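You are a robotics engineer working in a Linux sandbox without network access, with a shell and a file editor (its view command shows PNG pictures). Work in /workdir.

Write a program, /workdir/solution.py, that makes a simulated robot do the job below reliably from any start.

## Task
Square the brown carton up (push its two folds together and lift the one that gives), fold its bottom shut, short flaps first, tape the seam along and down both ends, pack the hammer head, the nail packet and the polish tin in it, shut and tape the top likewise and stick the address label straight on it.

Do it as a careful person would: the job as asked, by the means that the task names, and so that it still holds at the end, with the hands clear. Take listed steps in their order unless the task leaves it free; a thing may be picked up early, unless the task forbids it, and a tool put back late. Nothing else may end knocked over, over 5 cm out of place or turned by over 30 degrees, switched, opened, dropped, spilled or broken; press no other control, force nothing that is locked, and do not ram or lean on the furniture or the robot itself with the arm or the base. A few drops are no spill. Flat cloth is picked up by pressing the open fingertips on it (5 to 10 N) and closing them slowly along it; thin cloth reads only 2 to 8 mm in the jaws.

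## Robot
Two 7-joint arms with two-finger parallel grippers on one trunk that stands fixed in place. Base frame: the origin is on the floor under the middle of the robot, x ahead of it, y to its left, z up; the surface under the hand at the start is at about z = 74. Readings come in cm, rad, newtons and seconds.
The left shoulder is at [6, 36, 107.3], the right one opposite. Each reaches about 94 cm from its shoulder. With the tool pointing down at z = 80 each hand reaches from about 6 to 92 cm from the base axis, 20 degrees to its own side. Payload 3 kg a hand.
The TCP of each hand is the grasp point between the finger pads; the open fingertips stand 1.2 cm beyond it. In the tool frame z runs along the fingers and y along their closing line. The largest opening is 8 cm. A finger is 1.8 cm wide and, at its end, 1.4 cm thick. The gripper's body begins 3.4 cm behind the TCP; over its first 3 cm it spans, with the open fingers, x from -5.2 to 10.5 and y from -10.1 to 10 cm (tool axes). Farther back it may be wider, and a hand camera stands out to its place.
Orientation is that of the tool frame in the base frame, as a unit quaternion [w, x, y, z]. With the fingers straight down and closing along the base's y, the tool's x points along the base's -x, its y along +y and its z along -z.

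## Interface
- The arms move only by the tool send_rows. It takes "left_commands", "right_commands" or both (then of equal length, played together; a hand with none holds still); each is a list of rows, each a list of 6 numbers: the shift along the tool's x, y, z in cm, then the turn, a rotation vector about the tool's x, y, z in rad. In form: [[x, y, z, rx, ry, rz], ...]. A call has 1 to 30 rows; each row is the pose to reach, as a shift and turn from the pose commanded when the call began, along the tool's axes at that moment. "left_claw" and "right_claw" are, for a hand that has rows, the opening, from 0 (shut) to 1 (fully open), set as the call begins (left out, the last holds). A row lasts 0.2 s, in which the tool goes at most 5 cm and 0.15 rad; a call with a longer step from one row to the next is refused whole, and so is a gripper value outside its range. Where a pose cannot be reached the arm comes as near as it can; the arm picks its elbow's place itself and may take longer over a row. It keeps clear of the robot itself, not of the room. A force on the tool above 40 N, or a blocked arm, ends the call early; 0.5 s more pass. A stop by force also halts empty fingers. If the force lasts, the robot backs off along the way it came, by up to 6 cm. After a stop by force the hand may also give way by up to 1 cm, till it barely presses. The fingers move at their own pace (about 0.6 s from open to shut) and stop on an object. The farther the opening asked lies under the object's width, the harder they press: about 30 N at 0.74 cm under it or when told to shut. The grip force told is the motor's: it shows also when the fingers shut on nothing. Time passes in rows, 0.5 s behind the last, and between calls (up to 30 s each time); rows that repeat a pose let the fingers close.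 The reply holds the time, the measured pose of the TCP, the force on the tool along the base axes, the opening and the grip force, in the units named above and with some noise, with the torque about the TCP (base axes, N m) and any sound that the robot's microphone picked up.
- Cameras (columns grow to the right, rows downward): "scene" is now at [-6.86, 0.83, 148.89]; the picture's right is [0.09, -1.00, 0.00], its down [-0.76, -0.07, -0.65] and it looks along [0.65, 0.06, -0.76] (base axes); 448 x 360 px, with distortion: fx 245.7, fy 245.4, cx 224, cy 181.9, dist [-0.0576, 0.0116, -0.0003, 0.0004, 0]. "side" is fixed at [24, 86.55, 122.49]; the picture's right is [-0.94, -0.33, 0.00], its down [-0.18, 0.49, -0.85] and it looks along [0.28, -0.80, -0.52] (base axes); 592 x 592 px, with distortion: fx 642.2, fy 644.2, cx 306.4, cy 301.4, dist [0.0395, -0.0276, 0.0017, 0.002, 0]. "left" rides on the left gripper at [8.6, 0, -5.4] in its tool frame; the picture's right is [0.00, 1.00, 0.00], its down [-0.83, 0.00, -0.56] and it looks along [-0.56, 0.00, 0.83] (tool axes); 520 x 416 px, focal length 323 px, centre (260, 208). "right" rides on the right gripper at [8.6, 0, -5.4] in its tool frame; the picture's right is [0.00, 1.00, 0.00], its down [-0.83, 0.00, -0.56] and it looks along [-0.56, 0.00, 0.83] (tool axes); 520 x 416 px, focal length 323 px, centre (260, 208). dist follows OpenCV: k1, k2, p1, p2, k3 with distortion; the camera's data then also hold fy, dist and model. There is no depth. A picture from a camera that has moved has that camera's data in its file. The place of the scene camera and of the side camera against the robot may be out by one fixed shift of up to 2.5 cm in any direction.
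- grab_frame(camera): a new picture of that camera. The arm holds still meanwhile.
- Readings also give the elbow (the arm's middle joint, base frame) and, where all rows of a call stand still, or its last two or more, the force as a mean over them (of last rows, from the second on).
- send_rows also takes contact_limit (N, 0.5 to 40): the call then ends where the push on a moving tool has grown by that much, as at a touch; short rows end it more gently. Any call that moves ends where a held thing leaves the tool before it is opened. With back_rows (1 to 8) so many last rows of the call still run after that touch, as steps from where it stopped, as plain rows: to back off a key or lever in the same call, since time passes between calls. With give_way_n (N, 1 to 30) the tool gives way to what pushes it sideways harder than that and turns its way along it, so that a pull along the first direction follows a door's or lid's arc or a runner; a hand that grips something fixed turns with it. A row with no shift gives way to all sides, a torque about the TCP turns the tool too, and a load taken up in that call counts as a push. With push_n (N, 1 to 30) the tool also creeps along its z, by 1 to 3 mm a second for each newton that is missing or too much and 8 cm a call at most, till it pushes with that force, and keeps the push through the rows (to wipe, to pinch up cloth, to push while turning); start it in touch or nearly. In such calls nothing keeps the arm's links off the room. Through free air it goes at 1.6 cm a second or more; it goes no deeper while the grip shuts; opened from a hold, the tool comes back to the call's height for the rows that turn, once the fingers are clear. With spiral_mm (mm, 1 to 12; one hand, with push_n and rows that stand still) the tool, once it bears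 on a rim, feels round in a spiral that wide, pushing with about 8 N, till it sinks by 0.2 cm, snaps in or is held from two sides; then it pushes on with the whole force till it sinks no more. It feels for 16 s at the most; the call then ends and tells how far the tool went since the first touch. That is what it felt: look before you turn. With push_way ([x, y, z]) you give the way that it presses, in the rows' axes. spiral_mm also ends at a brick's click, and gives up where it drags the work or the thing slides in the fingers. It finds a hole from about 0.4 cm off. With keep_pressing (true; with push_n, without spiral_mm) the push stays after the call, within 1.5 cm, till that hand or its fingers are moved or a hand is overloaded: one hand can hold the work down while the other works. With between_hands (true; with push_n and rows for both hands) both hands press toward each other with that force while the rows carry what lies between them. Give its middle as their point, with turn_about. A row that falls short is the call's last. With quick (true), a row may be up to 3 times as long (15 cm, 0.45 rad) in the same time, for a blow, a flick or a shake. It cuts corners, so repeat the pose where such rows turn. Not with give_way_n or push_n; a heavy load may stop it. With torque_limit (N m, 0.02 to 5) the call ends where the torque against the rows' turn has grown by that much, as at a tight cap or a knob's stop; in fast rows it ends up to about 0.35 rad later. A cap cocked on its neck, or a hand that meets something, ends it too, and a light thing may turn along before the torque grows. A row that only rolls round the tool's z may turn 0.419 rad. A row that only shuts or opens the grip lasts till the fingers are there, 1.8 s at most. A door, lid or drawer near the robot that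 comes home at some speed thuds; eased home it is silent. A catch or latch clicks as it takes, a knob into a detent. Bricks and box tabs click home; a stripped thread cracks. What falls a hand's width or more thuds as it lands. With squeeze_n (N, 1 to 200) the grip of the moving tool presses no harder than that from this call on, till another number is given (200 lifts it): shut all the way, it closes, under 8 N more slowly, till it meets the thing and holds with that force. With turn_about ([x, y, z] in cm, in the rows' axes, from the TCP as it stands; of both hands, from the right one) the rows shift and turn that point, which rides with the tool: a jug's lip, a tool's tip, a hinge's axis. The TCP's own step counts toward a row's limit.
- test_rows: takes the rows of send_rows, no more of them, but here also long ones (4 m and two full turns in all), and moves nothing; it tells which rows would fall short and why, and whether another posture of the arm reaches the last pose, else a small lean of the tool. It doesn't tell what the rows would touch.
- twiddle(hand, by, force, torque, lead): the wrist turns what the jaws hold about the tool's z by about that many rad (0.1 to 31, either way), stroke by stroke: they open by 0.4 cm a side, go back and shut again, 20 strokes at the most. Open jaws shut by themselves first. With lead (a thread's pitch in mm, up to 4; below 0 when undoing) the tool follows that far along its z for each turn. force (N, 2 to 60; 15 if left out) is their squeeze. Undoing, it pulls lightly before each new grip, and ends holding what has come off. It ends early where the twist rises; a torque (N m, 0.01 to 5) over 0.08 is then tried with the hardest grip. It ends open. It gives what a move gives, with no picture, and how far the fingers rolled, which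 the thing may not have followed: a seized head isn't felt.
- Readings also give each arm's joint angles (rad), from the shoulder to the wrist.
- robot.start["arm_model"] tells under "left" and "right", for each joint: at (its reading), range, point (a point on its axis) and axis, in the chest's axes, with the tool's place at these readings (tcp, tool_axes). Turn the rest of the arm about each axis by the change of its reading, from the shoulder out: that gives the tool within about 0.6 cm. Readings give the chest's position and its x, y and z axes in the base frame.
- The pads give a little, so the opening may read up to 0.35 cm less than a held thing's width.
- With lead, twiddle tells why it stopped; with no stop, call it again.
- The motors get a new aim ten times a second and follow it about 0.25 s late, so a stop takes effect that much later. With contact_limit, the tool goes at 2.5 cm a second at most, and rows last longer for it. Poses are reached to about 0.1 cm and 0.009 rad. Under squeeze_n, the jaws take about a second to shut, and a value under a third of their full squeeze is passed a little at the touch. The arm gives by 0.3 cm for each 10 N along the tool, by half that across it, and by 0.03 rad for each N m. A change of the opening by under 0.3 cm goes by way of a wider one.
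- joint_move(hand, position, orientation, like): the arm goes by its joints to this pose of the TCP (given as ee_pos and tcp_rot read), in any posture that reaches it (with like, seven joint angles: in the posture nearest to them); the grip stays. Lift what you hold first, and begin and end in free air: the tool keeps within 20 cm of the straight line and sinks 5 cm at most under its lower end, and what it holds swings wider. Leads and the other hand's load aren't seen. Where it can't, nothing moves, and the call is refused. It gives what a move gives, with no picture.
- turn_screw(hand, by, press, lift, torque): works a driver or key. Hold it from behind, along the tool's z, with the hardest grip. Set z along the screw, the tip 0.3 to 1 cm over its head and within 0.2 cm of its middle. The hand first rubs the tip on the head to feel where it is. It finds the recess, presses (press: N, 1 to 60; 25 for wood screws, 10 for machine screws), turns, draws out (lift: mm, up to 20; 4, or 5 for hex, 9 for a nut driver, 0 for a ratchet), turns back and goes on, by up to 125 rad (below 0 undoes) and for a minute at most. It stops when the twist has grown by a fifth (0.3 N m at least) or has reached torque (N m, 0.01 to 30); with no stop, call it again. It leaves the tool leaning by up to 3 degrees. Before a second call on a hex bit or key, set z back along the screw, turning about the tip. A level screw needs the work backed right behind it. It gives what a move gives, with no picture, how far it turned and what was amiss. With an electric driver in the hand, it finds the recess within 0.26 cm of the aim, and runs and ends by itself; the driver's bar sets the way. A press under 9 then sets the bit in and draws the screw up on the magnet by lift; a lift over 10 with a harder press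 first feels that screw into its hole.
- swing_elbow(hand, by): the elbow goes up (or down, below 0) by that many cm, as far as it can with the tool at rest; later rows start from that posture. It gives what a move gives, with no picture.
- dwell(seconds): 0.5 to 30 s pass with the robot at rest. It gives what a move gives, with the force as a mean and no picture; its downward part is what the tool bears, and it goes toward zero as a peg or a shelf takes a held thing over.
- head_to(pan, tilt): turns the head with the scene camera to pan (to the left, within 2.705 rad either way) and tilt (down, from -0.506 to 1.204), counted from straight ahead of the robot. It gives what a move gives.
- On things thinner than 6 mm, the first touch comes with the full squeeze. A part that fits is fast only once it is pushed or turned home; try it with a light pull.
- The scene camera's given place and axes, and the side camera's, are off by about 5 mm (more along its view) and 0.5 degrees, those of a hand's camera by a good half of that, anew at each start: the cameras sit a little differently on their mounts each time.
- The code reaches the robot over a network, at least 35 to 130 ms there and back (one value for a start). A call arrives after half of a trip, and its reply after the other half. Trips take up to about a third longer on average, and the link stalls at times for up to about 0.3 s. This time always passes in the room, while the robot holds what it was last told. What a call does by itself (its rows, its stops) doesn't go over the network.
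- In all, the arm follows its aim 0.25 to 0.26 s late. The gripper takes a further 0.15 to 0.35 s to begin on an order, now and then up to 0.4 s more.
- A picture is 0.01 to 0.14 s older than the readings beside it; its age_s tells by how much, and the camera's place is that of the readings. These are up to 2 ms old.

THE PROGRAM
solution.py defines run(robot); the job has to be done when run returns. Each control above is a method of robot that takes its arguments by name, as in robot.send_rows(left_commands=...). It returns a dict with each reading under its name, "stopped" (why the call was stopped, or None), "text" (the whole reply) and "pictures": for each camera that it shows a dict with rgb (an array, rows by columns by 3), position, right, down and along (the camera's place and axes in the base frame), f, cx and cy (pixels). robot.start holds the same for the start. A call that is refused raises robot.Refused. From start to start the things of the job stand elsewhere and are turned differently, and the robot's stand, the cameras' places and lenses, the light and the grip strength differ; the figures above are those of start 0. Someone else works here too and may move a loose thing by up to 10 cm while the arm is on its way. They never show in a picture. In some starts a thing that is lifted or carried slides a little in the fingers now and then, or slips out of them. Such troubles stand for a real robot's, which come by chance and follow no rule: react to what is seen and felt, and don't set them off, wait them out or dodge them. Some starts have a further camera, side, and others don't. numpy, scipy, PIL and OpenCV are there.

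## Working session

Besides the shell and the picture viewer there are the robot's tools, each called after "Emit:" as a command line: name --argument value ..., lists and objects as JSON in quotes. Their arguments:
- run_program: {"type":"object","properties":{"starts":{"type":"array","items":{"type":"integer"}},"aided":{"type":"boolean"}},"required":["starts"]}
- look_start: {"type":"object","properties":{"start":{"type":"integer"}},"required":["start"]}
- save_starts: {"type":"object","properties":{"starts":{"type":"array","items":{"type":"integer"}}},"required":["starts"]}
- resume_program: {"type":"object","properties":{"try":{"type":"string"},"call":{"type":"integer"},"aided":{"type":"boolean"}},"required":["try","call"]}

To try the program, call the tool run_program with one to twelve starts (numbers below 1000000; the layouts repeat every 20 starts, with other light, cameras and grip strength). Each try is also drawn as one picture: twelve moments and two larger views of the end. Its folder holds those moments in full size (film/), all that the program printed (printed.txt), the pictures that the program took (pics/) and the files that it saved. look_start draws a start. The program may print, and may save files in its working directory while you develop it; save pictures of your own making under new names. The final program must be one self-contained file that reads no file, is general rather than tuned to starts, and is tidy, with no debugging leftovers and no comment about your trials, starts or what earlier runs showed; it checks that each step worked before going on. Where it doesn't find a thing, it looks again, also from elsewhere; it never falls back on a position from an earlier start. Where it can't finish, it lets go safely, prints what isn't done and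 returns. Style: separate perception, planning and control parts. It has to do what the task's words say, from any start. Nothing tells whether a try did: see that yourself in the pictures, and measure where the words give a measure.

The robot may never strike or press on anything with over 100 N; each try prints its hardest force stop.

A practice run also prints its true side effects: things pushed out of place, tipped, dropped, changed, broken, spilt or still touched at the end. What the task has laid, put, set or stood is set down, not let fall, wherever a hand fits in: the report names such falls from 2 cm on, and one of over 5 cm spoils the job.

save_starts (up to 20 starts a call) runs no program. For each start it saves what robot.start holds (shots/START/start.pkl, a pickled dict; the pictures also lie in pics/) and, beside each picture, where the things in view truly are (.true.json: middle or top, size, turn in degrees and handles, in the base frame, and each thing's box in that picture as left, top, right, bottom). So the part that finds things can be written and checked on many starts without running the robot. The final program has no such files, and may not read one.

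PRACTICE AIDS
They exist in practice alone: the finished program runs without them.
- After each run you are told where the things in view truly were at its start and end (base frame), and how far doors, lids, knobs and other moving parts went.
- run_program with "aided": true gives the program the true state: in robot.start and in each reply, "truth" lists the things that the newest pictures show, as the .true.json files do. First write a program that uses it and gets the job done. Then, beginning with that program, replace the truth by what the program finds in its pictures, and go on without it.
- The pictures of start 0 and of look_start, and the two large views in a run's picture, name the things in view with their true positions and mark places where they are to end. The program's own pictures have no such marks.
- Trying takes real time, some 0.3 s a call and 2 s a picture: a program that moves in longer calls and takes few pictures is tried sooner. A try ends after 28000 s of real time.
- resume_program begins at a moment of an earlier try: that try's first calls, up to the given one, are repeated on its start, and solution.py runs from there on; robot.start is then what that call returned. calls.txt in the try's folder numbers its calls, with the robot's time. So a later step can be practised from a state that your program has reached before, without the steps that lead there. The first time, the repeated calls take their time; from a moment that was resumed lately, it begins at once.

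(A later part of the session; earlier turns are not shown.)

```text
truly, at the start (base frame, cm): hammer head middle [56.1, 37.5, 75.5], turned 76.0 degrees; brown carton inside top [50.5, 6.6, 81.3], turned -58.0 degrees; nail packet middle [43.3, 29.8, 75.4], turned -48.0 degrees; polish tin middle [42.1, -49.7, 75.6], turned -179.0 degrees; address label middle [62.7, 34.2, 81.5], turned -90.0 degrees; red tape gun middle [57.4, -26.6, 76.9], turned 10.0 degrees; brown carton right bottom flap middle [56.3, -9.8, 74.4], turned to -0.0 degrees (shut 90.0, open 0.0); brown carton back bottom flap middle [54.3, -7.5, 75.1], turned to 0.0 degrees (shut 90.0, open 0.0); brown carton back wall middle [61.3, -3.2, 75.1], turned to 178.0 degrees (shut 90.0, open 0.0); brown carton back top flap middle [68.2, 1.1, 75.1], turned to 0.0 degrees (shut 90.0, open 0.0); leaflet middle [85.9, 2.8, 87.3], turned -87.0 degrees; brown carton front bottom flap middle [47.0, 4.4, 74.2], turned to 0.0 degrees (shut 90.0, open 0.0); brown carton left bottom flap middle [45.7, 7.1, 74.8], turned to 0.0 degrees (shut 90.0, open 0.0); brown carton left wall middle [52.3, 11.2, 74.8], turned to 2.0 degrees (shut 90.0, open 0.0); brown carton front top flap middle [60.8, 13.0, 74.2], turned to 0.0 degrees (shut 90.0, open 0.0); brown carton left top flap middle [58.8, 15.3, 74.8], turned to 0.0 degrees (shut 90.0, open 0.0)
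truly, at the end (base frame, cm): brown carton middle [51.7, 6.3, 78.7], turned -165.0 degrees; hammer head middle [51.4, 16.0, 76.2], turned -166.0 degrees; brown carton inside top [49.8, 13.2, 74.8], turned -165.0 degrees; nail packet middle [52.6, 12.2, 76.1], turned 16.0 degrees; polish tin middle [45.7, 11.7, 76.3], turned 40.0 degrees; address label middle [48.3, 16.7, 83.5], turned -74.0 degrees; brown carton back top flap middle [48.2, 16.5, 83.3], turned to 90.3 degrees (shut 90.0, open 0.0); brown carton front top flap middle [50.7, 9.7, 83.3], turned to 90.2 degrees (shut 90.0, open 0.0); brown carton right top flap middle [43.1, 11.5, 82.9], turned to 90.0 degrees (shut 90.0, open 0.0); brown carton back wall middle [47.3, 20.0, 78.7], turned to 92.7 degrees (shut 90.0, open 0.0); brown carton left top flap middle [55.9, 14.7, 82.9], turned to 90.0 degrees (shut 90.0, open 0.0); brown carton right wall middle [39.7, 10.5, 78.7], turned to 87.3 degrees (shut 90.0, open 0.0); brown carton left wall middle [59.3, 15.8, 78.7], turned to 87.3 degrees (shut 90.0, open 0.0); brown carton back bottom flap middle [48.2, 16.5, 74.2], turned to 90.0 degrees (shut 90.0, open 0.0); brown carton front bottom flap middle [50.7, 9.7, 74.2], turned to 90.0 degrees (shut 90.0, open 0.0); brown carton right bottom flap middle [43.1, 11.5, 74.5], turned to 89.7 degrees (shut 90.0, open 0.0)
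truly, parts that move: brown carton right bottom flap turns from 90 (shut) to 0 (open) degrees: -0 at the start, -0 to 155.8 on the way, 89.7 at the end; brown carton back bottom flap turns from 90 (shut) to 0 (open) degrees: 0 at the start, -0.2 to 90.5 on the way, 90 at the end; brown carton back wall turns from 90 (shut) to 0 (open) degrees: 178 at the start, 45 to 178 on the way, 92.7 at the end; brown carton back top flap turns from 90 (shut) to 0 (open) degrees: 0 at the start, -159.4 to 90.3 on the way, 90.3 at the end; brown carton front bottom flap turns from 90 (shut) to 0 (open) degrees: 0 at the start, 0 to 90.5 on the way, 90 at the end; brown carton left bottom flap turns from 90 (shut) to 0 (open) degrees: 0 at the start, 0 to 159.2 on the way, 89.6 at the end; brown carton left wall turns from 90 (shut) to 0 (open) degrees: 2 at the start, 2 to 135 on the way, 87.3 at the end; brown carton front top flap turns from 90 (shut) to 0 (open) degrees: 0 at the start, -155.3 to 90.6 on the way, 90.2 at the end

start 304: the program ran to its end; ended at 996 s after 356 calls; force stops 0; side effects: none; picture: runs/097_start304/film.png
truly, at the start (base frame, cm): brown carton middle [41.3, 15.0, 74.2], turned -60.0 degrees; hammer head middle [46.4, 55.5, 75.5], turned 118.0 degrees; brown carton inside top [37.9, 13.0, 81.3], turned -60.0 degrees; nail packet middle [44.0, 38.1, 75.4], turned -124.0 degrees; polish tin middle [59.6, -31.9, 75.6], turned 51.0 degrees; address label middle [57.1, 40.0, 81.5], turned -106.0 degrees; label feeder middle [60.7, 38.9, 77.7], turned -106.0 degrees; brown carton back wall middle [48.2, 2.8, 75.1], turned to 178.0 degrees (shut 90.0, open 0.0); brown carton back bottom flap middle [41.1, -1.2,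 75.1], turned to 0.0 degrees (shut 90.0, open 0.0); brown carton back top flap middle [55.3, 6.8, 75.1], turned to 0.0 degrees (shut 90.0, open 0.0); red tape gun middle [52.4, -16.6, 76.9], turned 10.0 degrees; brown carton front bottom flap middle [34.2, 11.0, 74.2], turned to 0.0 degrees (shut 90.0, open 0.0); brown carton left wall middle [39.8, 17.6, 74.8], turned to 2.0 degrees (shut 90.0, open 0.0); brown carton front top flap middle [48.4, 19.0, 74.2], turned to 0.0 degrees (shut 90.0, open 0.0); brown carton left bottom flap middle [33.1, 13.8, 74.8], turned to 0.0 degrees (shut 90.0, open 0.0); brown carton left top flap middle [46.5, 21.4, 74.8], turned to 0.0 degrees (shut 90.0, open 0.0)
truly, at the end (base frame, cm): brown carton middle [56.1, 2.8, 78.7], turned -166.0 degrees; hammer head middle [56.4, 12.9, 76.2], turned -167.0 degrees; brown carton inside top [54.4, 9.8, 74.8], turned -166.0 degrees; nail packet middle [57.5, 8.9, 76.1], turned -166.0 degrees; polish tin middle [50.3, 8.2, 76.3], turned -148.0 degrees; address label middle [53.1, 13.3, 83.5], turned -75.0 degrees; brown carton back top flap middle [52.9, 13.1, 83.3], turned to 90.3 degrees (shut 90.0, open 0.0); brown carton front top flap middle [55.2, 6.3, 83.3], turned to 90.2 degrees (shut 90.0, open 0.0); brown carton left top flap middle [60.5, 11.1, 82.9], turned to 90.0 degrees (shut 90.0, open 0.0); brown carton right top flap middle [47.6, 8.3, 82.9], turned to 90.0 degrees (shut 90.0, open 0.0); brown carton back wall middle [52.0, 16.6, 78.7], turned to 92.7 degrees (shut 90.0, open 0.0); red tape gun middle [52.2, -16.5, 76.9], turned 10.0 degrees; brown carton left wall middle [63.9, 12.2, 78.7], turned to 87.3 degrees (shut 90.0, open 0.0); brown carton right wall middle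 [44.2, 7.3, 78.7], turned to 87.3 degrees (shut 90.0, open 0.0); label feeder middle [60.7, 38.9, 77.7], turned -106.0 degrees; brown carton back bottom flap middle [52.9, 13.1, 74.2], turned to 90.0 degrees (shut 90.0, open 0.0)
truly, parts that move: brown carton back wall turns from 90 (shut) to 0 (open) degrees: 178 at the start, 45 to 178 on the way, 92.7 at the end; brown carton back bottom flap turns from 90 (shut) to 0 (open) degrees: 0 at the start, 0 to 90.5 on the way, 90 at the end; brown carton back top flap turns from 90 (shut) to 0 (open) degrees: 0 at the start, -156.4 to 90.3 on the way, 90.3 at the end; brown carton front bottom flap turns from 90 (shut) to 0 (open) degrees: 0 at the start, 0 to 90.5 on the way, 90 at the end; brown carton left wall turns from 90 (shut) to 0 (open) degrees: 2 at the start, 2 to 135 on the way, 87.3 at the end; brown carton front top flap turns from 90 (shut) to 0 (open) degrees: 0 at the start, -155.7 to 90.6 on the way, 90.2 at the end; brown carton left bottom flap turns from 90 (shut) to 0 (open) degrees: 0 at the start, 0 to 157.8 on the way, 89.7 at the end; brown carton left top flap turns from 90 (shut) to 0 (open) degrees: 0 at the start, 0 to 136 on the way, 90 at the end

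start 305: the program ran to its end; ended at 1010 s after 397 calls; force stops 0; side effects: none; picture: runs/097_start305/film.png
truly, at the start (base frame, cm): brown carton middle [56.0, 24.0, 74.2], turned -90.0 degrees; hammer head middle [73.4, 35.5, 75.5], turned -161.0 degrees; brown carton inside top [52.0, 24.0, 81.3], turned -90.0 degrees; nail packet middle [56.1, 49.8, 75.4], turned 142.0 degrees; polish tin middle [55.4, -30.3, 75.6], turned -51.0 degrees; address label middle [66.3, 48.0, 81.5], turned -90.0 degrees; red tape gun middle [62.4, -11.6, 76.9], turned 10.0 degrees; brown carton right top flap middle [63.7, 7.0, 74.4], turned to -0.0 degrees (shut 90.0, open 0.0); brown carton back top flap middle [64.1, 10.0, 75.1], turned to 0.0 degrees (shut 90.0, open 0.0); brown carton back wall middle [56.0, 10.0, 75.1], turned to 178.0 degrees (shut 90.0, open 0.0); brown carton right bottom flap middle [48.3, 7.0, 74.4], turned to -0.0 degrees (shut 90.0, open 0.0); brown carton back bottom flap middle [47.9, 10.0, 75.1], turned to 0.0 degrees (shut 90.0, open 0.0); brown carton left bottom flap middle [48.3, 27.0, 74.8], turned to 0.0 degrees (shut 90.0, open 0.0); brown carton front top flap middle [64.1, 24.0, 74.2], turned to 0.0 degrees (shut 90.0, open 0.0); leaflet middle [90.9, 17.0, 87.3], turned -90.0 degrees; label feeder middle [70.1, 48.0, 77.7], turned -90.0 degrees
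truly, at the end (base frame, cm): brown carton middle [54.3, 9.0, 78.7], turned -165.0 degrees; hammer head middle [54.3, 19.0, 76.2], turned -165.0 degrees; brown carton inside top [52.4, 15.9, 74.8], turned -165.0 degrees; nail packet middle [55.3, 15.0, 76.1], turned -166.0 degrees; polish tin middle [48.5, 14.3, 76.3], turned 139.0 degrees; address label middle [51.0, 19.5, 83.5], turned -74.0 degrees; brown carton back top flap middle [50.9, 19.2, 83.3], turned to 90.3 degrees (shut 90.0, open 0.0); brown carton front top flap middle [53.4, 12.4, 83.3], turned to 90.2 degrees (shut 90.0, open 0.0); brown carton left top flap middle [58.5, 17.4, 82.9], turned to 90.0 degrees (shut 90.0, open 0.0); brown carton right top flap middle [45.7, 14.2, 82.9], turned to 90.0 degrees (shut 90.0, open 0.0); brown carton back wall middle [50.0, 22.7, 78.7], turned to 92.5 degrees (shut 90.0, open 0.0); red tape gun middle [62.4, -11.4, 76.9], turned 11.0 degrees; brown carton left wall middle [61.9, 18.5, 78.7], turned to 87.5 degrees (shut 90.0, open 0.0); brown carton right wall middle [42.3, 13.1, 78.7], turned to 87.5 degrees (shut 90.0, open 0.0); brown carton back bottom flap middle [50.9, 19.2, 74.2], turned to 90.0 degrees (shut 90.0, open 0.0); brown carton front bottom flap middle [53.4, 12.4, 74.2], turned to 90.0 degrees (shut 90.0, open 0.0)
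truly, parts that move: brown carton right top flap turns from 90 (shut) to 0 (open) degrees: -0 at the start, -0 to 133.7 on the way, 90 at the end; brown carton back top flap turns from 90 (shut) to 0 (open) degrees: 0 at the start, -156.8 to 90.3 on the way, 90.3 at the end; brown carton back wall turns from 90 (shut) to 0 (open) degrees: 178 at the start, 45 to 178 on the way, 92.5 at the end; brown carton right bottom flap turns from 90 (shut) to 0 (open) degrees: -0 at the start, -0 to 156.2 on the way, 89.7 at the end; brown carton back bottom flap turns from 90 (shut) to 0 (open) degrees: 0 at the start, -0.3 to 90.5 on the way, 90 at the end; brown carton left bottom flap turns from 90 (shut) to 0 (open) degrees: 0 at the start, 0 to 158.3 on the way, 89.6 at the end; brown carton front top flap turns from 90 (shut) to 0 (open) degrees: 0 at the start, -155.1 to 90.6 on the way, 90.2 at the end; brown carton front bottom flap turns from 90 (shut) to 0 (open) degrees: 0 at the start, 0 to 90.5 on the way, 90 at the end
Trying to shut and tape the bottom: a move was stopped (stopped in row 21 (right hand): the held thing left the tool; the commanded pose is now the measured one).

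start 307: the program ran to its end; ended at 1093 s after 394 calls; force stops 0; side effects: none; picture: runs/097_start307/film.png
truly, at the start (base frame, cm): brown carton middle [44.4, 1.1, 74.2], turned -115.0 degrees; hammer head middle [45.6, 39.5, 75.5], turned 4.0 degrees; brown carton inside top [40.8, 2.8, 81.3], turned -115.0 degrees; nail packet middle [41.5, 25.5, 75.4], turned -142.0 degrees; polish tin middle [39.0, -41.7, 75.6], turned 47.0 degrees; address label middle [57.1, 26.5, 81.5], turned -110.0 degrees; label feeder middle [60.7, 25.2, 77.7], turned -110.0 degrees; red tape gun middle [52.4, -26.6, 76.9], turned 10.0 degrees; leaflet middle [81.4, 9.6, 87.3], turned -89.0 degrees; brown carton left top flap middle [52.7, 0.5, 74.8], turned to 0.0 degrees (shut 90.0, open 0.0); brown carton front top flap middle [51.8, -2.4, 74.2], turned to 0.0 degrees (shut 90.0, open 0.0); brown carton back top flap middle [45.8, -15.0, 75.1], turned to 0.0 degrees (shut 90.0, open 0.0); brown carton left wall middle [45.7, 3.8, 74.8], turned to 2.0 degrees (shut 90.0, open 0.0); brown carton back wall middle [38.5, -11.6, 75.1], turned to 178.0 degrees (shut 90.0, open 0.0); brown carton left bottom flap middle [38.7, 7.1, 74.8], turned to 0.0 degrees (shut 90.0, open 0.0)
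truly, at the end (base frame, cm): brown carton middle [51.8, -3.2, 78.7], turned -176.0 degrees; hammer head middle [53.6, 6.6, 76.2], turned -177.0 degrees; brown carton inside top [51.3, 3.9, 74.8], turned -176.0 degrees; nail packet middle [54.4, 2.6, 76.1], turned 4.0 degrees; polish tin middle [47.1, 3.0, 76.3], turned -103.0 degrees; address label middle [50.5, 7.8, 83.5], turned -85.0 degrees; brown carton back top flap middle [50.4, 7.5, 83.3], turned to 90.3 degrees (shut 90.0, open 0.0); brown carton front top flap middle [51.6, 0.3, 83.3], turned to 90.2 degrees (shut 90.0, open 0.0); brown carton right top flap middle [44.4, 3.6, 82.9], turned to 90.0 degrees (shut 90.0, open 0.0); brown carton left top flap middle [57.6, 4.2, 82.9], turned to 90.0 degrees (shut 90.0, open 0.0); brown carton back wall middle [50.2, 11.1, 78.7], turned to 92.6 degrees (shut 90.0, open 0.0); brown carton right wall middle [40.8, 3.2, 78.7], turned to 87.4 degrees (shut 90.0, open 0.0); brown carton left wall middle [61.2, 4.7, 78.7], turned to 87.4 degrees (shut 90.0, open 0.0); red tape gun middle [52.1, -26.5, 76.9], turned 10.0 degrees; label feeder middle [60.6, 25.2, 77.7], turned -110.0 degrees; brown carton back bottom flap middle [50.4, 7.5, 74.2], turned to 90.0 degrees (shut 90.0, open 0.0)
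truly, parts that move: brown carton left top flap turns from 90 (shut) to 0 (open) degrees: 0 at the start, 0 to 136 on the way, 90 at the end; brown carton front top flap turns from 90 (shut) to 0 (open) degrees: 0 at the start, -156.8 to 90.6 on the way, 90.2 at the end; brown carton back top flap turns from 90 (shut) to 0 (open) degrees: 0 at the start, -158 to 90.3 on the way, 90.3 at the end; brown carton left wall turns from 90 (shut) to 0 (open) degrees: 2 at the start, 2 to 135 on the way, 87.4 at the end; brown carton back wall turns from 90 (shut) to 0 (open) degrees: 178 at the start, 45 to 178 on the way, 92.6 at the end; brown carton left bottom flap turns from 90 (shut) to 0 (open) degrees: 0 at the start, 0 to 157.1 on the way, 89.6 at the end; brown carton back bottom flap turns from 90 (shut) to 0 (open) degrees: 0 at the start, -0.3 to 90.5 on the way, 90 at the end; brown carton right bottom flap turns from 90 (shut) to 0 (open) degrees: -0 at the start, -0 to 160 on the way, 89.7 at the end
Trying to square the carton up: the fingers do not meet the nail packet.

start 311: the program ran to its end; ended at 988 s after 362 calls; force stops 0; side effects: none; picture: runs/097_start311/film.png
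truly, at the start (base frame, cm): brown carton middle [55.3, 5.6, 74.2], turned -153.0 degrees; hammer head middle [37.8, 30.5, 75.5], turned -101.0 degrees; brown carton inside top [53.5, 9.1, 81.3], turned -153.0 degrees; nail packet middle [44.6, 41.5, 75.4], turned 58.0 degrees; polish tin middle [48.7, -43.9, 75.6], turned -70.0 degrees; address label middle [56.3, 33.0, 81.5], turned -90.0 degrees; label feeder middle [60.1, 33.0, 77.7], turned -90.0 degrees; red tape gun middle [52.4, -26.6, 76.9], turned 10.0 degrees; brown carton front top flap middle [59.0, -1.6, 74.2], turned to 0.0 degrees (shut 90.0, open 0.0); brown carton back top flap middle [46.6, -8.0, 75.1], turned to 0.0 degrees (shut 90.0, open 0.0); brown carton left top flap middle [61.5, 0.1, 74.8], turned to 0.0 degrees (shut 90.0, open 0.0); leaflet middle [80.9, 2.0, 87.3], turned -90.0 degrees; brown carton left wall middle [58.0, 7.0, 74.8], turned to 2.0 degrees (shut 90.0, open 0.0); brown carton back wall middle [42.9, -0.8, 75.1], turned to 178.0 degrees (shut 90.0, open 0.0); brown carton left bottom flap middle [54.5, 13.9, 74.8], turned to 0.0 degrees (shut 90.0, open 0.0); brown carton front bottom flap middle [51.6, 12.8, 74.2], turned to 0.0 degrees (shut 90.0, open 0.0)
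truly, at the end (base frame, cm): brown carton middle [52.2, -2.3, 78.7], turned -174.0 degrees; hammer head middle [54.1, 7.6, 76.2], turned -174.0 degrees; brown carton inside top [51.5, 4.9, 74.8], turned -174.0 degrees; nail packet middle [54.8, 3.4, 76.1], turned -173.0 degrees; polish tin middle [47.5, 3.8, 76.3], turned 172.0 degrees; address label middle [50.6, 8.6, 83.5], turned -84.0 degrees; brown carton back top flap middle [50.4, 8.4, 83.3], turned to 90.3 degrees (shut 90.0, open 0.0); brown carton front top flap middle [51.9, 1.3, 83.3], turned to 90.2 degrees (shut 90.0, open 0.0); brown carton right top flap middle [44.6, 4.3, 82.9], turned to 90.0 degrees (shut 90.0, open 0.0); brown carton left top flap middle [57.7, 5.4, 82.9], turned to 90.0 degrees (shut 90.0, open 0.0); brown carton back wall middle [50.1, 11.9, 78.7], turned to 92.7 degrees (shut 90.0, open 0.0); brown carton left wall middle [61.3, 6.0, 78.7], turned to 87.3 degrees (shut 90.0, open 0.0); brown carton right wall middle [41.0, 3.7, 78.7], turned to 87.3 degrees (shut 90.0, open 0.0); red tape gun middle [52.2, -26.2, 76.9], turned 10.0 degrees; leaflet middle [80.9, 2.0, 87.3], turned -90.0 degrees; brown carton back bottom flap middle [50.4, 8.4, 74.2], turned to 90.0 degrees (shut 90.0, open 0.0)
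truly, parts that move: brown carton front top flap turns from 90 (shut) to 0 (open) degrees: 0 at the start, -154.7 to 90.6 on the way, 90.2 at the end; brown carton back top flap turns from 90 (shut) to 0 (open) degrees: 0 at the start, -158.6 to 90.3 on the way, 90.3 at the end; brown carton left top flap turns from 90 (shut) to 0 (open) degrees: 0 at the start, 0 to 136.1 on the way, 90 at the end; brown carton left wall turns from 90 (shut) to 0 (open) degrees: 2 at the start, 2 to 135 on the way, 87.3 at the end; brown carton back wall turns from 90 (shut) to 0 (open) degrees: 178 at the start, 45 to 178 on the way, 92.7 at the end; brown carton left bottom flap turns from 90 (shut) to 0 (open) degrees: 0 at the start, 0 to 158 on the way, 89.7 at the end; brown carton front bottom flap turns from 90 (shut) to 0 (open) degrees: 0 at the start, 0 to 90.5 on the way, 90 at the end; brown carton back bottom flap turns from 90 (shut) to 0 (open) degrees: 0 at the start, 0 to 90.5 on the way, 90 at the end

start 312: the program ran to its end; ended at 1157 s after 477 calls; force stops 0; side effects: none; picture: runs/097_start312/film.png
truly, at the start (base frame, cm): hammer head middle [29.8, 37.6, 75.5], turned -22.0 degrees; brown carton inside top [34.5, 9.4, 81.3], turned -68.0 degrees; nail packet middle [40.5, 38.9, 75.4], turned -82.0 degrees; polish tin middle [42.2, -39.0, 75.6], turned -160.0 degrees; address label middle [47.5, 32.0, 81.5], turned -87.0 degrees; leaflet middle [75.1, -0.9, 87.3], turned -90.0 degrees; label feeder middle [51.3, 32.2, 77.7], turned -87.0 degrees; brown carton back top flap middle [50.9, 1.0, 75.1], turned to 0.0 degrees (shut 90.0, open 0.0); brown carton back wall middle [43.4, -2.1, 75.1], turned to 178.0 degrees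 (shut 90.0, open 0.0); brown carton right wall middle [44.5, -4.9, 74.4], turned to 2.0 degrees (shut 90.0, open 0.0); red tape gun middle [47.4, -21.6, 76.9], turned 10.0 degrees; brown carton front top flap middle [45.7, 13.9, 74.2], turned to 0.0 degrees (shut 90.0, open 0.0); brown carton left top flap middle [44.2, 16.6, 74.8], turned to 0.0 degrees (shut 90.0, open 0.0); brown carton right bottom flap middle [37.3, -7.8, 74.4], turned to -0.0 degrees (shut 90.0, open 0.0); brown carton back bottom flap middle [35.8, -5.1, 75.1], turned to 0.0 degrees (shut 90.0, open 0.0); brown carton left wall middle [37.0, 13.7, 74.8], turned to 2.0 degrees (shut 90.0, open 0.0)
truly, at the end (base frame, cm): brown carton middle [46.2, 2.6, 78.7], turned -168.0 degrees; hammer head middle [47.2, 12.7, 76.2], turned -169.0 degrees; brown carton inside top [44.7, 9.6, 74.8], turned -168.0 degrees; nail packet middle [48.3, 8.6, 76.1], turned 12.0 degrees; polish tin middle [39.9, 8.1, 76.3], turned 58.0 degrees; address label middle [47.5, 32.0, 81.5], turned -87.0 degrees; brown carton back top flap middle [43.1, 14.9, 86.4], turned to 28.3 degrees (shut 90.0, open 0.0); brown carton front top flap middle [45.9, 4.3, 86.5], turned to 27.8 degrees (shut 90.0, open 0.0); brown carton left top flap middle [51.0, 10.9, 83.1], turned to 87.3 degrees (shut 90.0, open 0.0); brown carton right top flap middle [38.0, 8.3, 83.1], turned to 87.4 degrees (shut 90.0, open 0.0); brown carton back wall middle [42.7, 16.6, 78.7], turned to 92.1 degrees (shut 90.0, open 0.0); label feeder middle [51.3, 32.2, 77.7], turned -87.0 degrees; brown carton left wall middle [54.4, 11.8, 78.7], turned to 87.9 degrees (shut 90.0, open 0.0); red tape gun middle [31.0, -21.5, 78.3], turned 12.0 degrees
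truly, parts that move: brown carton back top flap turns from 90 (shut) to 0 (open) degrees: 0 at the start, -155.9 to 90.3 on the way, 28.3 at the end; brown carton back wall turns from 90 (shut) to 0 (open) degrees: 178 at the start, 45 to 178 on the way, 92.1 at the end; brown carton right wall turns from 90 (shut) to 0 (open) degrees: 2 at the start, 2 to 135 on the way, 87.9 at the end; brown carton front top flap turns from 90 (shut) to 0 (open) degrees: 0 at the start, -157.3 to 90.7 on the way, 27.8 at the end; brown carton left top flap turns from 90 (shut) to 0 (open) degrees: 0 at the start, 0 to 136 on the way, 87.3 at the end; brown carton right bottom flap turns from 90 (shut) to 0 (open) degrees: -0 at the start, -0 to 157.7 on the way, 89.7 at the end; brown carton back bottom flap turns from 90 (shut) to 0 (open) degrees: 0 at the start, -0.1 to 90.5 on the way, 90 at the end; brown carton left wall turns from 90 (shut) to 0 (open) degrees: 2 at the start, 2 to 135 on the way, 87.9 at the end
Trying to shut and tape the bottom: a move was stopped (stopped in row 7 (right hand): the held thing left the tool; the commanded pose is now the measured one).
Trying to pack the hammer head: a move was stopped (stopped in row 14 (right hand): the held thing left the tool; the commanded pose is now the measured one).
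Trying to shut and tape the top: a move was stopped (stopped in row 10 (right hand): the held thing left the tool; the commanded pose is now the measured one).
Trying to shut and tape the top: the tape gun is not to be seen.
Trying to shut and tape the top: the tape gun is not to be seen.
Trying to shut and tape the top: the tape gun is not to be seen.
Trying to shut and tape the top: the tape gun is not to be seen.
Trying to shut and tape the top: the tape gun is not to be seen.
Not done: shut and tape the top; stick the label on.

start 313: the program ran to its end; ended at 1219 s after 456 calls; force stops 1, the hardest at 40 N; side effects: none; picture: runs/097_start313/film.png
truly, at the start (base frame, cm): brown carton middle [43.8, 7.4, 74.2], turned -115.0 degrees; hammer head middle [30.0, 27.4, 75.5], turned 92.0 degrees; brown carton inside top [40.2, 9.0, 81.3], turned -115.0 degrees; nail packet middle [33.5, 43.0, 75.4], turned -155.0 degrees; polish tin middle [26.4, -21.0, 75.6], turned -164.0 degrees; address label middle [46.4, 30.7, 81.5], turned -84.0 degrees; label feeder middle [50.2, 31.2, 77.7], turned -84.0 degrees; brown carton back wall middle [37.9, -5.3, 75.1], turned to 178.0 degrees (shut 90.0, open 0.0); brown carton back top flap middle [45.3, -8.7, 75.1], turned to 0.0 degrees (shut 90.0, open 0.0); brown carton back bottom flap middle [30.5, -1.9, 75.1], turned to 0.0 degrees (shut 90.0, open 0.0); brown carton right bottom flap middle [29.6, -4.8, 74.4], turned to -0.0 degrees (shut 90.0, open 0.0); brown carton front top flap middle [51.1, 3.9, 74.2], turned to 0.0 degrees (shut 90.0, open 0.0); brown carton left wall middle [45.0, 10.1, 74.8], turned to 2.0 degrees (shut 90.0, open 0.0); brown carton left top flap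 middle [52.0, 6.8, 74.8], turned to 0.0 degrees (shut 90.0, open 0.0); brown carton front bottom flap middle [36.4, 10.8, 74.2], turned to 0.0 degrees (shut 90.0, open 0.0); brown carton left bottom flap middle [38.0, 13.4, 74.8], turned to 0.0 degrees (shut 90.0, open 0.0)
truly, at the end (base frame, cm): brown carton middle [46.6, 2.4, 78.7], turned -165.0 degrees; hammer head middle [45.8, 12.3, 76.1], turned 16.0 degrees; brown carton inside top [44.7, 9.4, 74.8], turned -165.0 degrees; nail packet middle [47.1, 8.3, 76.0], turned -163.0 degrees; polish tin middle [40.3, 7.4, 76.3], turned -155.0 degrees; address label middle [43.2, 13.0, 83.5], turned -75.0 degrees; brown carton back top flap middle [43.2, 12.7, 83.3], turned to 90.3 degrees (shut 90.0, open 0.0); brown carton front top flap middle [45.6, 5.9, 83.3], turned to 90.2 degrees (shut 90.0, open 0.0); brown carton left top flap middle [50.9, 10.9, 82.9], turned to 90.0 degrees (shut 90.0, open 0.0); brown carton back wall middle [42.3, 16.2, 78.7], turned to 92.5 degrees (shut 90.0, open 0.0); brown carton right top flap middle [38.0, 7.7, 82.9], turned to 90.0 degrees (shut 90.0, open 0.0); label feeder middle [50.2, 31.2, 77.7], turned -84.0 degrees; leaflet middle [77.1, -5.7, 87.3], turned -93.0 degrees; brown carton left wall middle [54.3, 11.9, 78.7], turned to 87.5 degrees (shut 90.0, open 0.0); brown carton right wall middle [34.6, 6.7, 78.7], turned to 87.5 degrees (shut 90.0, open 0.0); brown carton back bottom flap middle [43.2, 12.7, 74.2], turned to 90.0 degrees (shut 90.0, open 0.0)
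truly, parts that move: brown carton back wall turns from 90 (shut) to 0 (open) degrees: 178 at the start, 45 to 178 on the way, 92.5 at the end; brown carton back top flap turns from 90 (shut) to 0 (open) degrees: 0 at the start, -157.9 to 90.3 on the way, 90.3 at the end; brown carton back bottom flap turns from 90 (shut) to 0 (open) degrees: 0 at the start, -0.1 to 90.5 on the way, 90 at the end; brown carton right bottom flap turns from 90 (shut) to 0 (open) degrees: -0 at the start, -0 to 157.7 on the way, 89.7 at the end; brown carton front top flap turns from 90 (shut) to 0 (open) degrees: 0 at the start, -156.1 to 90.5 on the way, 90.2 at the end; brown carton left wall turns from 90 (shut) to 0 (open) degrees: 2 at the start, 2 to 135 on the way, 87.5 at the end; brown carton left top flap turns from 90 (shut) to 0 (open) degrees: 0 at the start, 0 to 136.5 on the way, 90 at the end; brown carton front bottom flap turns from 90 (shut) to 0 (open) degrees: 0 at the start, 0 to 90.5 on the way, 90 at the end
Trying to shut and tape the top: an arm fell short.

start 315: the program ran to its end; ended at 1405 s after 574 calls; force stops 2, the hardest at 43 N; side effects: none; picture: runs/097_start315/film.png
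truly, at the start (base frame, cm): brown carton middle [52.2, 3.4, 74.2], turned -144.0 degrees; hammer head middle [34.8, 25.1, 75.5], turned -94.0 degrees; brown carton inside top [49.9, 6.6, 81.3], turned -144.0 degrees; nail packet middle [37.5, 38.0, 75.4], turned -172.0 degrees; polish tin middle [49.3, -43.0, 75.6], turned -146.0 degrees; address label middle [47.7, 37.0, 81.5], turned -107.0 degrees; red tape gun middle [47.4, -26.6, 76.9], turned 10.0 degrees; brown carton back top flap middle [45.6, -11.4, 75.1], turned to 0.0 degrees (shut 90.0, open 0.0); brown carton right top flap middle [42.9, -12.8, 74.4], turned to -0.0 degrees (shut 90.0, open 0.0); label feeder middle [51.3, 35.9, 77.7], turned -107.0 degrees; brown carton front top flap middle [56.9, -3.2, 74.2], turned to 0.0 degrees (shut 90.0, open 0.0); brown carton left top flap middle [59.2, -1.1, 74.8], turned to 0.0 degrees (shut 90.0, open 0.0); brown carton back wall middle [40.8, -4.8, 75.1], turned to 178.0 degrees (shut 90.0, open 0.0); brown carton right wall middle [38.4, -6.6, 74.4], turned to 2.0 degrees (shut 90.0, open 0.0); brown carton left wall middle [54.6, 5.2, 74.8], turned to 2.0 degrees (shut 90.0, open 0.0); leaflet middle [77.4, 2.4, 87.3], turned -91.0 degrees
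truly, at the end (base frame, cm): brown carton middle [48.6, 0.8, 78.7], turned -171.0 degrees; hammer head middle [50.1, 10.7, 76.2], turned -171.0 degrees; brown carton inside top [47.5, 7.9, 74.8], turned -171.0 degrees; nail packet middle [50.6, 6.8, 76.1], turned -171.0 degrees; polish tin middle [43.4, 6.5, 76.3], turned 41.0 degrees; address label middle [46.3, 11.3, 83.5], turned -79.0 degrees; brown carton back top flap middle [46.3, 11.3, 83.3], turned to 90.3 degrees (shut 90.0, open 0.0); brown carton front top flap middle [48.1, 4.3, 83.3], turned to 90.2 degrees (shut 90.0, open 0.0); brown carton right top flap middle [40.6, 6.9, 82.9], turned to 90.0 degrees (shut 90.0, open 0.0); brown carton left top flap middle [53.7, 8.7, 82.9], turned to 90.0 degrees (shut 90.0, open 0.0); brown carton back wall middle [45.7, 14.8, 78.7], turned to 92.7 degrees (shut 90.0, open 0.0); brown carton left wall middle [57.2, 9.5, 78.7], turned to 87.3 degrees (shut 90.0, open 0.0); brown carton right wall middle [37.1, 6.2, 78.7], turned to 87.3 degrees (shut 90.0, open 0.0); label feeder middle [51.3, 35.9, 77.7], turned -107.0 degrees; leaflet middle [77.4, 2.4, 87.3], turned -91.0 degrees; brown carton back bottom flap middle [46.3, 11.3, 74.2], turned to 90.0 degrees (shut 90.0, open 0.0)
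truly, parts that move: brown carton back top flap turns from 90 (shut) to 0 (open) degrees: 0 at the start, -156.6 to 90.3 on the way, 90.3 at the end; brown carton right top flap turns from 90 (shut) to 0 (open) degrees: -0 at the start, -0 to 133.6 on the way, 90 at the end; brown carton front top flap turns from 90 (shut) to 0 (open) degrees: 0 at the start, -158.5 to 90.6 on the way, 90.2 at the end; brown carton left top flap turns from 90 (shut) to 0 (open) degrees: 0 at the start, 0 to 136 on the way, 90 at the end; brown carton back wall turns from 90 (shut) to 0 (open) degrees: 178 at the start, 45 to 178 on the way, 92.7 at the end; brown carton right wall turns from 90 (shut) to 0 (open) degrees: 2 at the start, 2 to 135 on the way, 87.3 at the end; brown carton left wall turns from 90 (shut) to 0 (open) degrees: 2 at the start, 2 to 135 on the way, 87.3 at the end; brown carton left bottom flap turns from 90 (shut) to 0 (open) degrees: 0 at the start, 0 to 157.7 on the way, 89.7 at the end
Trying to square the carton up: the fingers do not meet the hammer head.
Trying to shut and tape the top: a move was stopped (stopped in row 11 (right hand): the held thing left the tool; the commanded pose is now the measured one).
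Trying to shut and tape the top: a move was stopped (stopped in row 30 (right hand): the force on the tool passed its limit at 43 N (the readings are from after the stop); the commanded pose is now the measured one).

start 319: the program ran to its end; ended at 1088 s after 388 calls; force stops 0; side effects: none; picture: runs/097_start319/film.png
truly, at the start (base frame, cm): brown carton middle [41.0, 9.0, 74.2], turned -90.0 degrees; hammer head middle [37.8, 39.3, 75.5], turned -84.0 degrees; brown carton inside top [37.0, 9.0, 81.3], turned -90.0 degrees; nail packet middle [28.9, 25.2, 75.4], turned -84.0 degrees; polish tin middle [34.0, -46.2, 75.6], turned 94.0 degrees; address label middle [51.3, 33.0, 81.5], turned -90.0 degrees; label feeder middle [55.1, 33.0, 77.7], turned -90.0 degrees; brown carton back wall middle [41.0, -5.0, 75.1], turned to 178.0 degrees (shut 90.0, open 0.0); brown carton back bottom flap middle [32.9, -5.0, 75.1], turned to 0.0 degrees (shut 90.0, open 0.0); brown carton back top flap middle [49.1, -5.0, 75.1], turned to 0.0 degrees (shut 90.0, open 0.0); brown carton left wall middle [41.0, 12.0, 74.8], turned to 2.0 degrees (shut 90.0, open 0.0); brown carton front bottom flap middle [32.9, 9.0, 74.2], turned to 0.0 degrees (shut 90.0, open 0.0); brown carton front top flap middle [49.1, 9.0, 74.2], turned to 0.0 degrees (shut 90.0, open 0.0); brown carton left bottom flap middle [33.3, 12.0, 74.8], turned to 0.0 degrees (shut 90.0, open 0.0); brown carton left top flap middle [48.7, 12.0, 74.8], turned to 0.0 degrees (shut 90.0, open 0.0); red tape gun middle [47.4, -26.6, 76.9], turned 10.0 degrees
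truly, at the end (base frame, cm): brown carton middle [49.2, 1.8, 78.7], turned -171.0 degrees; hammer head middle [49.6, 11.8, 76.1], turned 10.0 degrees; brown carton inside top [48.1, 8.9, 74.8], turned -171.0 degrees; nail packet middle [50.6, 7.7, 76.1], turned -169.0 degrees; polish tin middle [43.5, 7.5, 76.3], turned -108.0 degrees; address label middle [47.1, 12.4, 83.5], turned -80.0 degrees; brown carton back top flap middle [46.9, 12.4, 83.3], turned to 90.3 degrees (shut 90.0, open 0.0); brown carton front top flap middle [48.7, 5.3, 83.3], turned to 90.1 degrees (shut 90.0, open 0.0); brown carton left top flap middle [54.4, 9.7, 82.9], turned to 90.0 degrees (shut 90.0, open 0.0); brown carton right top flap middle [41.2, 8.0, 82.9], turned to 90.0 degrees (shut 90.0, open 0.0); brown carton back wall middle [46.4, 15.9, 78.7], turned to 92.7 degrees (shut 90.0, open 0.0); leaflet middle [75.9, 2.0, 87.3], turned -90.0 degrees; brown carton left wall middle [57.9, 10.5, 78.7], turned to 87.3 degrees (shut 90.0, open 0.0); brown carton right wall middle [37.7, 7.3, 78.7], turned to 87.3 degrees (shut 90.0, open 0.0); label feeder middle [55.1, 33.0, 77.7], turned -90.0 degrees; brown carton back bottom flap middle [46.9, 12.4, 74.2], turned to 90.0 degrees (shut 90.0, open 0.0)
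truly, parts that move: brown carton back wall turns from 90 (shut) to 0 (open) degrees: 178 at the start, 45 to 178 on the way, 92.7 at the end; brown carton back bottom flap turns from 90 (shut) to 0 (open) degrees: 0 at the start, -1.1 to 90.5 on the way, 90 at the end; brown carton back top flap turns from 90 (shut) to 0 (open) degrees: 0 at the start, -153.1 to 90.3 on the way, 90.3 at the end; brown carton left wall turns from 90 (shut) to 0 (open) degrees: 2 at the start, 2 to 135 on the way, 87.3 at the end; brown carton front bottom flap turns from 90 (shut) to 0 (open) degrees: 0 at the start, 0 to 90.5 on the way, 90 at the end; brown carton front top flap turns from 90 (shut) to 0 (open) degrees: 0 at the start, -159.1 to 90.6 on the way, 90.1 at the end; brown carton left bottom flap turns from 90 (shut) to 0 (open) degrees: 0 at the start, 0 to 157.8 on the way, 89.7 at the end; brown carton left top flap turns from 90 (shut) to 0 (open) degrees: 0 at the start, 0 to 136.6 on the way, 90 at the end
```

```bash
cd /workdir; cat tmp/pk.py; ls runs/097_start312/pics | tail -50 | tr '\n' ' '; tail -5 runs/097_start312/calls.txt; grep -n -i "stop\|force" runs/097_start313/calls.txt runs/097_start315/calls.txt | cut -c1-260 | head -40; sed -n 1,75p src/d_planning.py
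```

```text
import pickle,glob,cv2,numpy as np,sys,json,os
def load(f):
    d=json.load(open(f[:-4]+'.json')); d={k:np.array(v) if isinstance(v,list) else v for k,v in d.items()}; d['rgb']=cv2.imread(f)[...,::-1].copy(); d['name']=f; d['cam']=f[:-4].split('_')[-1]; return d
def pics(run):
    """hand-camera pictures of a run in order; with stage/truth when the harness saved them"""
    r=glob.glob('/workdir/runs/%s*'%run)[0]
    P=[load(f) for f in sorted(glob.glob(r+'/pics/*.png'),key=lambda f:(int(f.split('/')[-1].split('_')[0]),f)) if 'left' in f or 'right' in f]
    if os.path.exists(r+'/shots.pkl'):
        M=pickle.load(open(r+'/shots.pkl','rb'))
        for p,m in zip(P[::-1],M[::-1]): p.update(m)
    return P
def mont(ims,cols,sc=1,names=None,out='/workdir/tmp/m.png'):
    h=max(i.shape[0] for i in ims); w=max(i.shape[1] for i in ims); T=[]
    for k,i in enumerate(ims):
        t=np.zeros((h,w,3),np.uint8); t[:i.shape[0],:i.shape[1]]=i[...,::-1] if i.ndim==3 else i[...,None]
        t=cv2.resize(t,None,fx=sc,fy=sc,interpolation=cv2.INTER_CUBIC if sc>1 else cv2.INTER_AREA)
        if names: cv2.putText(t,names[k],(3,14),0,0.45,(0,255,255),1)
        T.append(t)
    while len(T)%cols: T.append(T[0]*0)
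    cv2.imwrite(out,np.vstack([np.hstack(T[i:i+cols]) for i in range(0,len(T),cols)]))
def show(P,cols,sc): mont([p['rgb'] for p in P],cols,sc,['%s %s %s'%(p['name'].split('/')[-3][:3],p.get('call',p['name'].split('/')[-1][:-4]),p.get('stage','')) for p in P])
484_right.json 484_right.png 486_left.json 486_left.png 487_right.json 487_right.png 489_left.json 489_left.png 490_right.json 490_right.png 492_left.json 492_left.png 493_right.json 493_right.png 495_left.json 495_left.png 496_right.json 496_right.png 499_left.json 499_left.png 500_right.json 500_right.png 503_left.json 503_left.png 504_right.json 504_right.png 506_left.json 506_left.png 507_right.json 507_right.png 509_left.json 509_left.png 510_right.json 510_right.png 512_left.json 512_left.png 513_right.json 513_right.png 515_left.json 515_left.png 516_right.json 516_right.png 518_left.json 518_left.png 519_right.json 519_right.png 521_left.json 521_left.png 522_right.json 522_right.png 472 1149.8 s grab_frame
473 1152.9 s send_rows
474 1153.0 s grab_frame
475 1153.1 s grab_frame
476 1156.6 s send_rows


# ======================================================================================================
# Planning: poses in the carton's frame, unless a function says otherwise
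# ======================================================================================================

LYING_PLACE, STANDING_PLACE = vec(0, -3, 0), vec(4, -3, 0)      # from where the carton lay flat
HEADROOM, CARRY_HEIGHT = 9.0, 15.0
# Viewpoints for both hands: x, y from the middle, z, heading, tilt.
SURVEY = ((42, 26, 46, 0, 0), (48, 22, 46, 0, 12), (44, 30, 42, 55, 36), (66, 28, 45, 105, 25))
SECOND_SURVEY = ((44, 46, 44, 10, 14), (62, 42, 46, 20, 22), (40, 21, 50, 25, 22))
PACKING = {HAMMER: (3.5, 2.7, 0), PACKET: (3.3, -2.0, 0), TIN: (-4.0, -0.5, 180)}   # x, y and yaw of the hand


def viewpoint(eye, heading, tilt):
    """Pose that puts the hand's camera at eye, looking toward a heading at a tilt from the vertical."""
    axes = rot(EZ, heading) @ rot(EY, CAMERA_TILT - tilt) @ upright()
    return np.asarray(eye, float) - axes @ CAMERA_AT, axes


def survey_poses(x, aside, z, heading, tilt):
    return {hand: viewpoint((x, side * aside, z), -side * heading, tilt) for hand, side in SIDE.items()}


def lookout_frame(site):
    return Frame(np.maximum(site.origin, (47, -np.inf, 0)))


def lookout_poses():
    """Two views from opposite corners that show all four walls."""
    return {hand: viewpoint(eye, bearing(-eye), 42) for hand, eye in (('left', vec(-9, 24, 37)), ('right', vec(13, -24, 37)))}


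def end_viewpoints(stance):
    """The left hand's view of the far end and the right hand's view of the near end."""
    eyes = {hand: vec(21 * side, 17 * side, stance.top + 19) for hand, side in SIDE.items()}
    return {hand: viewpoint(eyes[hand], bearing(END * SIDE[hand] * EX - eyes[hand]), tilt)
            for hand, tilt in (('left', 22), ('right', 36))}


def easiest_yaw(hand, pose):
    """The yaw at which the wrist is in the middle of its range, for a pose's place and tilt (base frame)."""
    tilt = np.linalg.norm(tilt_and_yaw(pose[1])[0])
    return bearing(pose[0] - SHOULDER[hand]) - SIDE[hand] * np.interp(tilt, (20, 55), (43, -10))


def wrist_turn(hand, pose):
    return wrap(tilt_and_yaw(pose[1])[1] - easiest_yaw(hand, pose))


def travel_way(hand, start, goal, height):
    """Poses (base frame) up to a height, across with the wrist turning within its range, and down to the goal."""
    ends = [vec(*pose[0][:2], max(pose[0][2], height)) for pose in (start, goal)]
    tilts = [tilt_and_yaw(pose[1])[0] for pose in (start, goal)]
    yaws = [easiest_yaw(hand, pose) + wrist_turn(hand, pose) for pose in (start, goal)]

    def blend(pair, share):
        return pair[0] + (pair[1] - pair[0]) * share

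    return [(blend(ends, t), rot(blend(tilts, t), 1.0) @ upright(blend(yaws, t))) for t in (0, 1 / 3, 2 / 3, 1)] + [goal]


# ---- squaring up

OPENING = np.array([
    # wall angle, tilt of the lower wall, its shift, left lean, right lean, how far the fold lies up the right fingers, squeeze
    (7, 0, 0, 8, -4, 0.5, 0.72),
    (14, 0, 0, 8, -2, 0.6, 0.6),
    (24, 0, 0, 8, 0, 0.7, 0.28),
    (30, 0, 0, 8, 0, 0.75, 0.22),
    (32, 0, -7, 8, 0, 0.75, 0.2),
    (50, 0, -10, 25, 0, 0.75, 0.15),
    (65, 0, -10, 45, 0, 0.9, 0.1),
    (80, 0, -10, 48, 0, 2, 0.1),
    (100, 18, -10, 60, 0, 2, 0.1),
```

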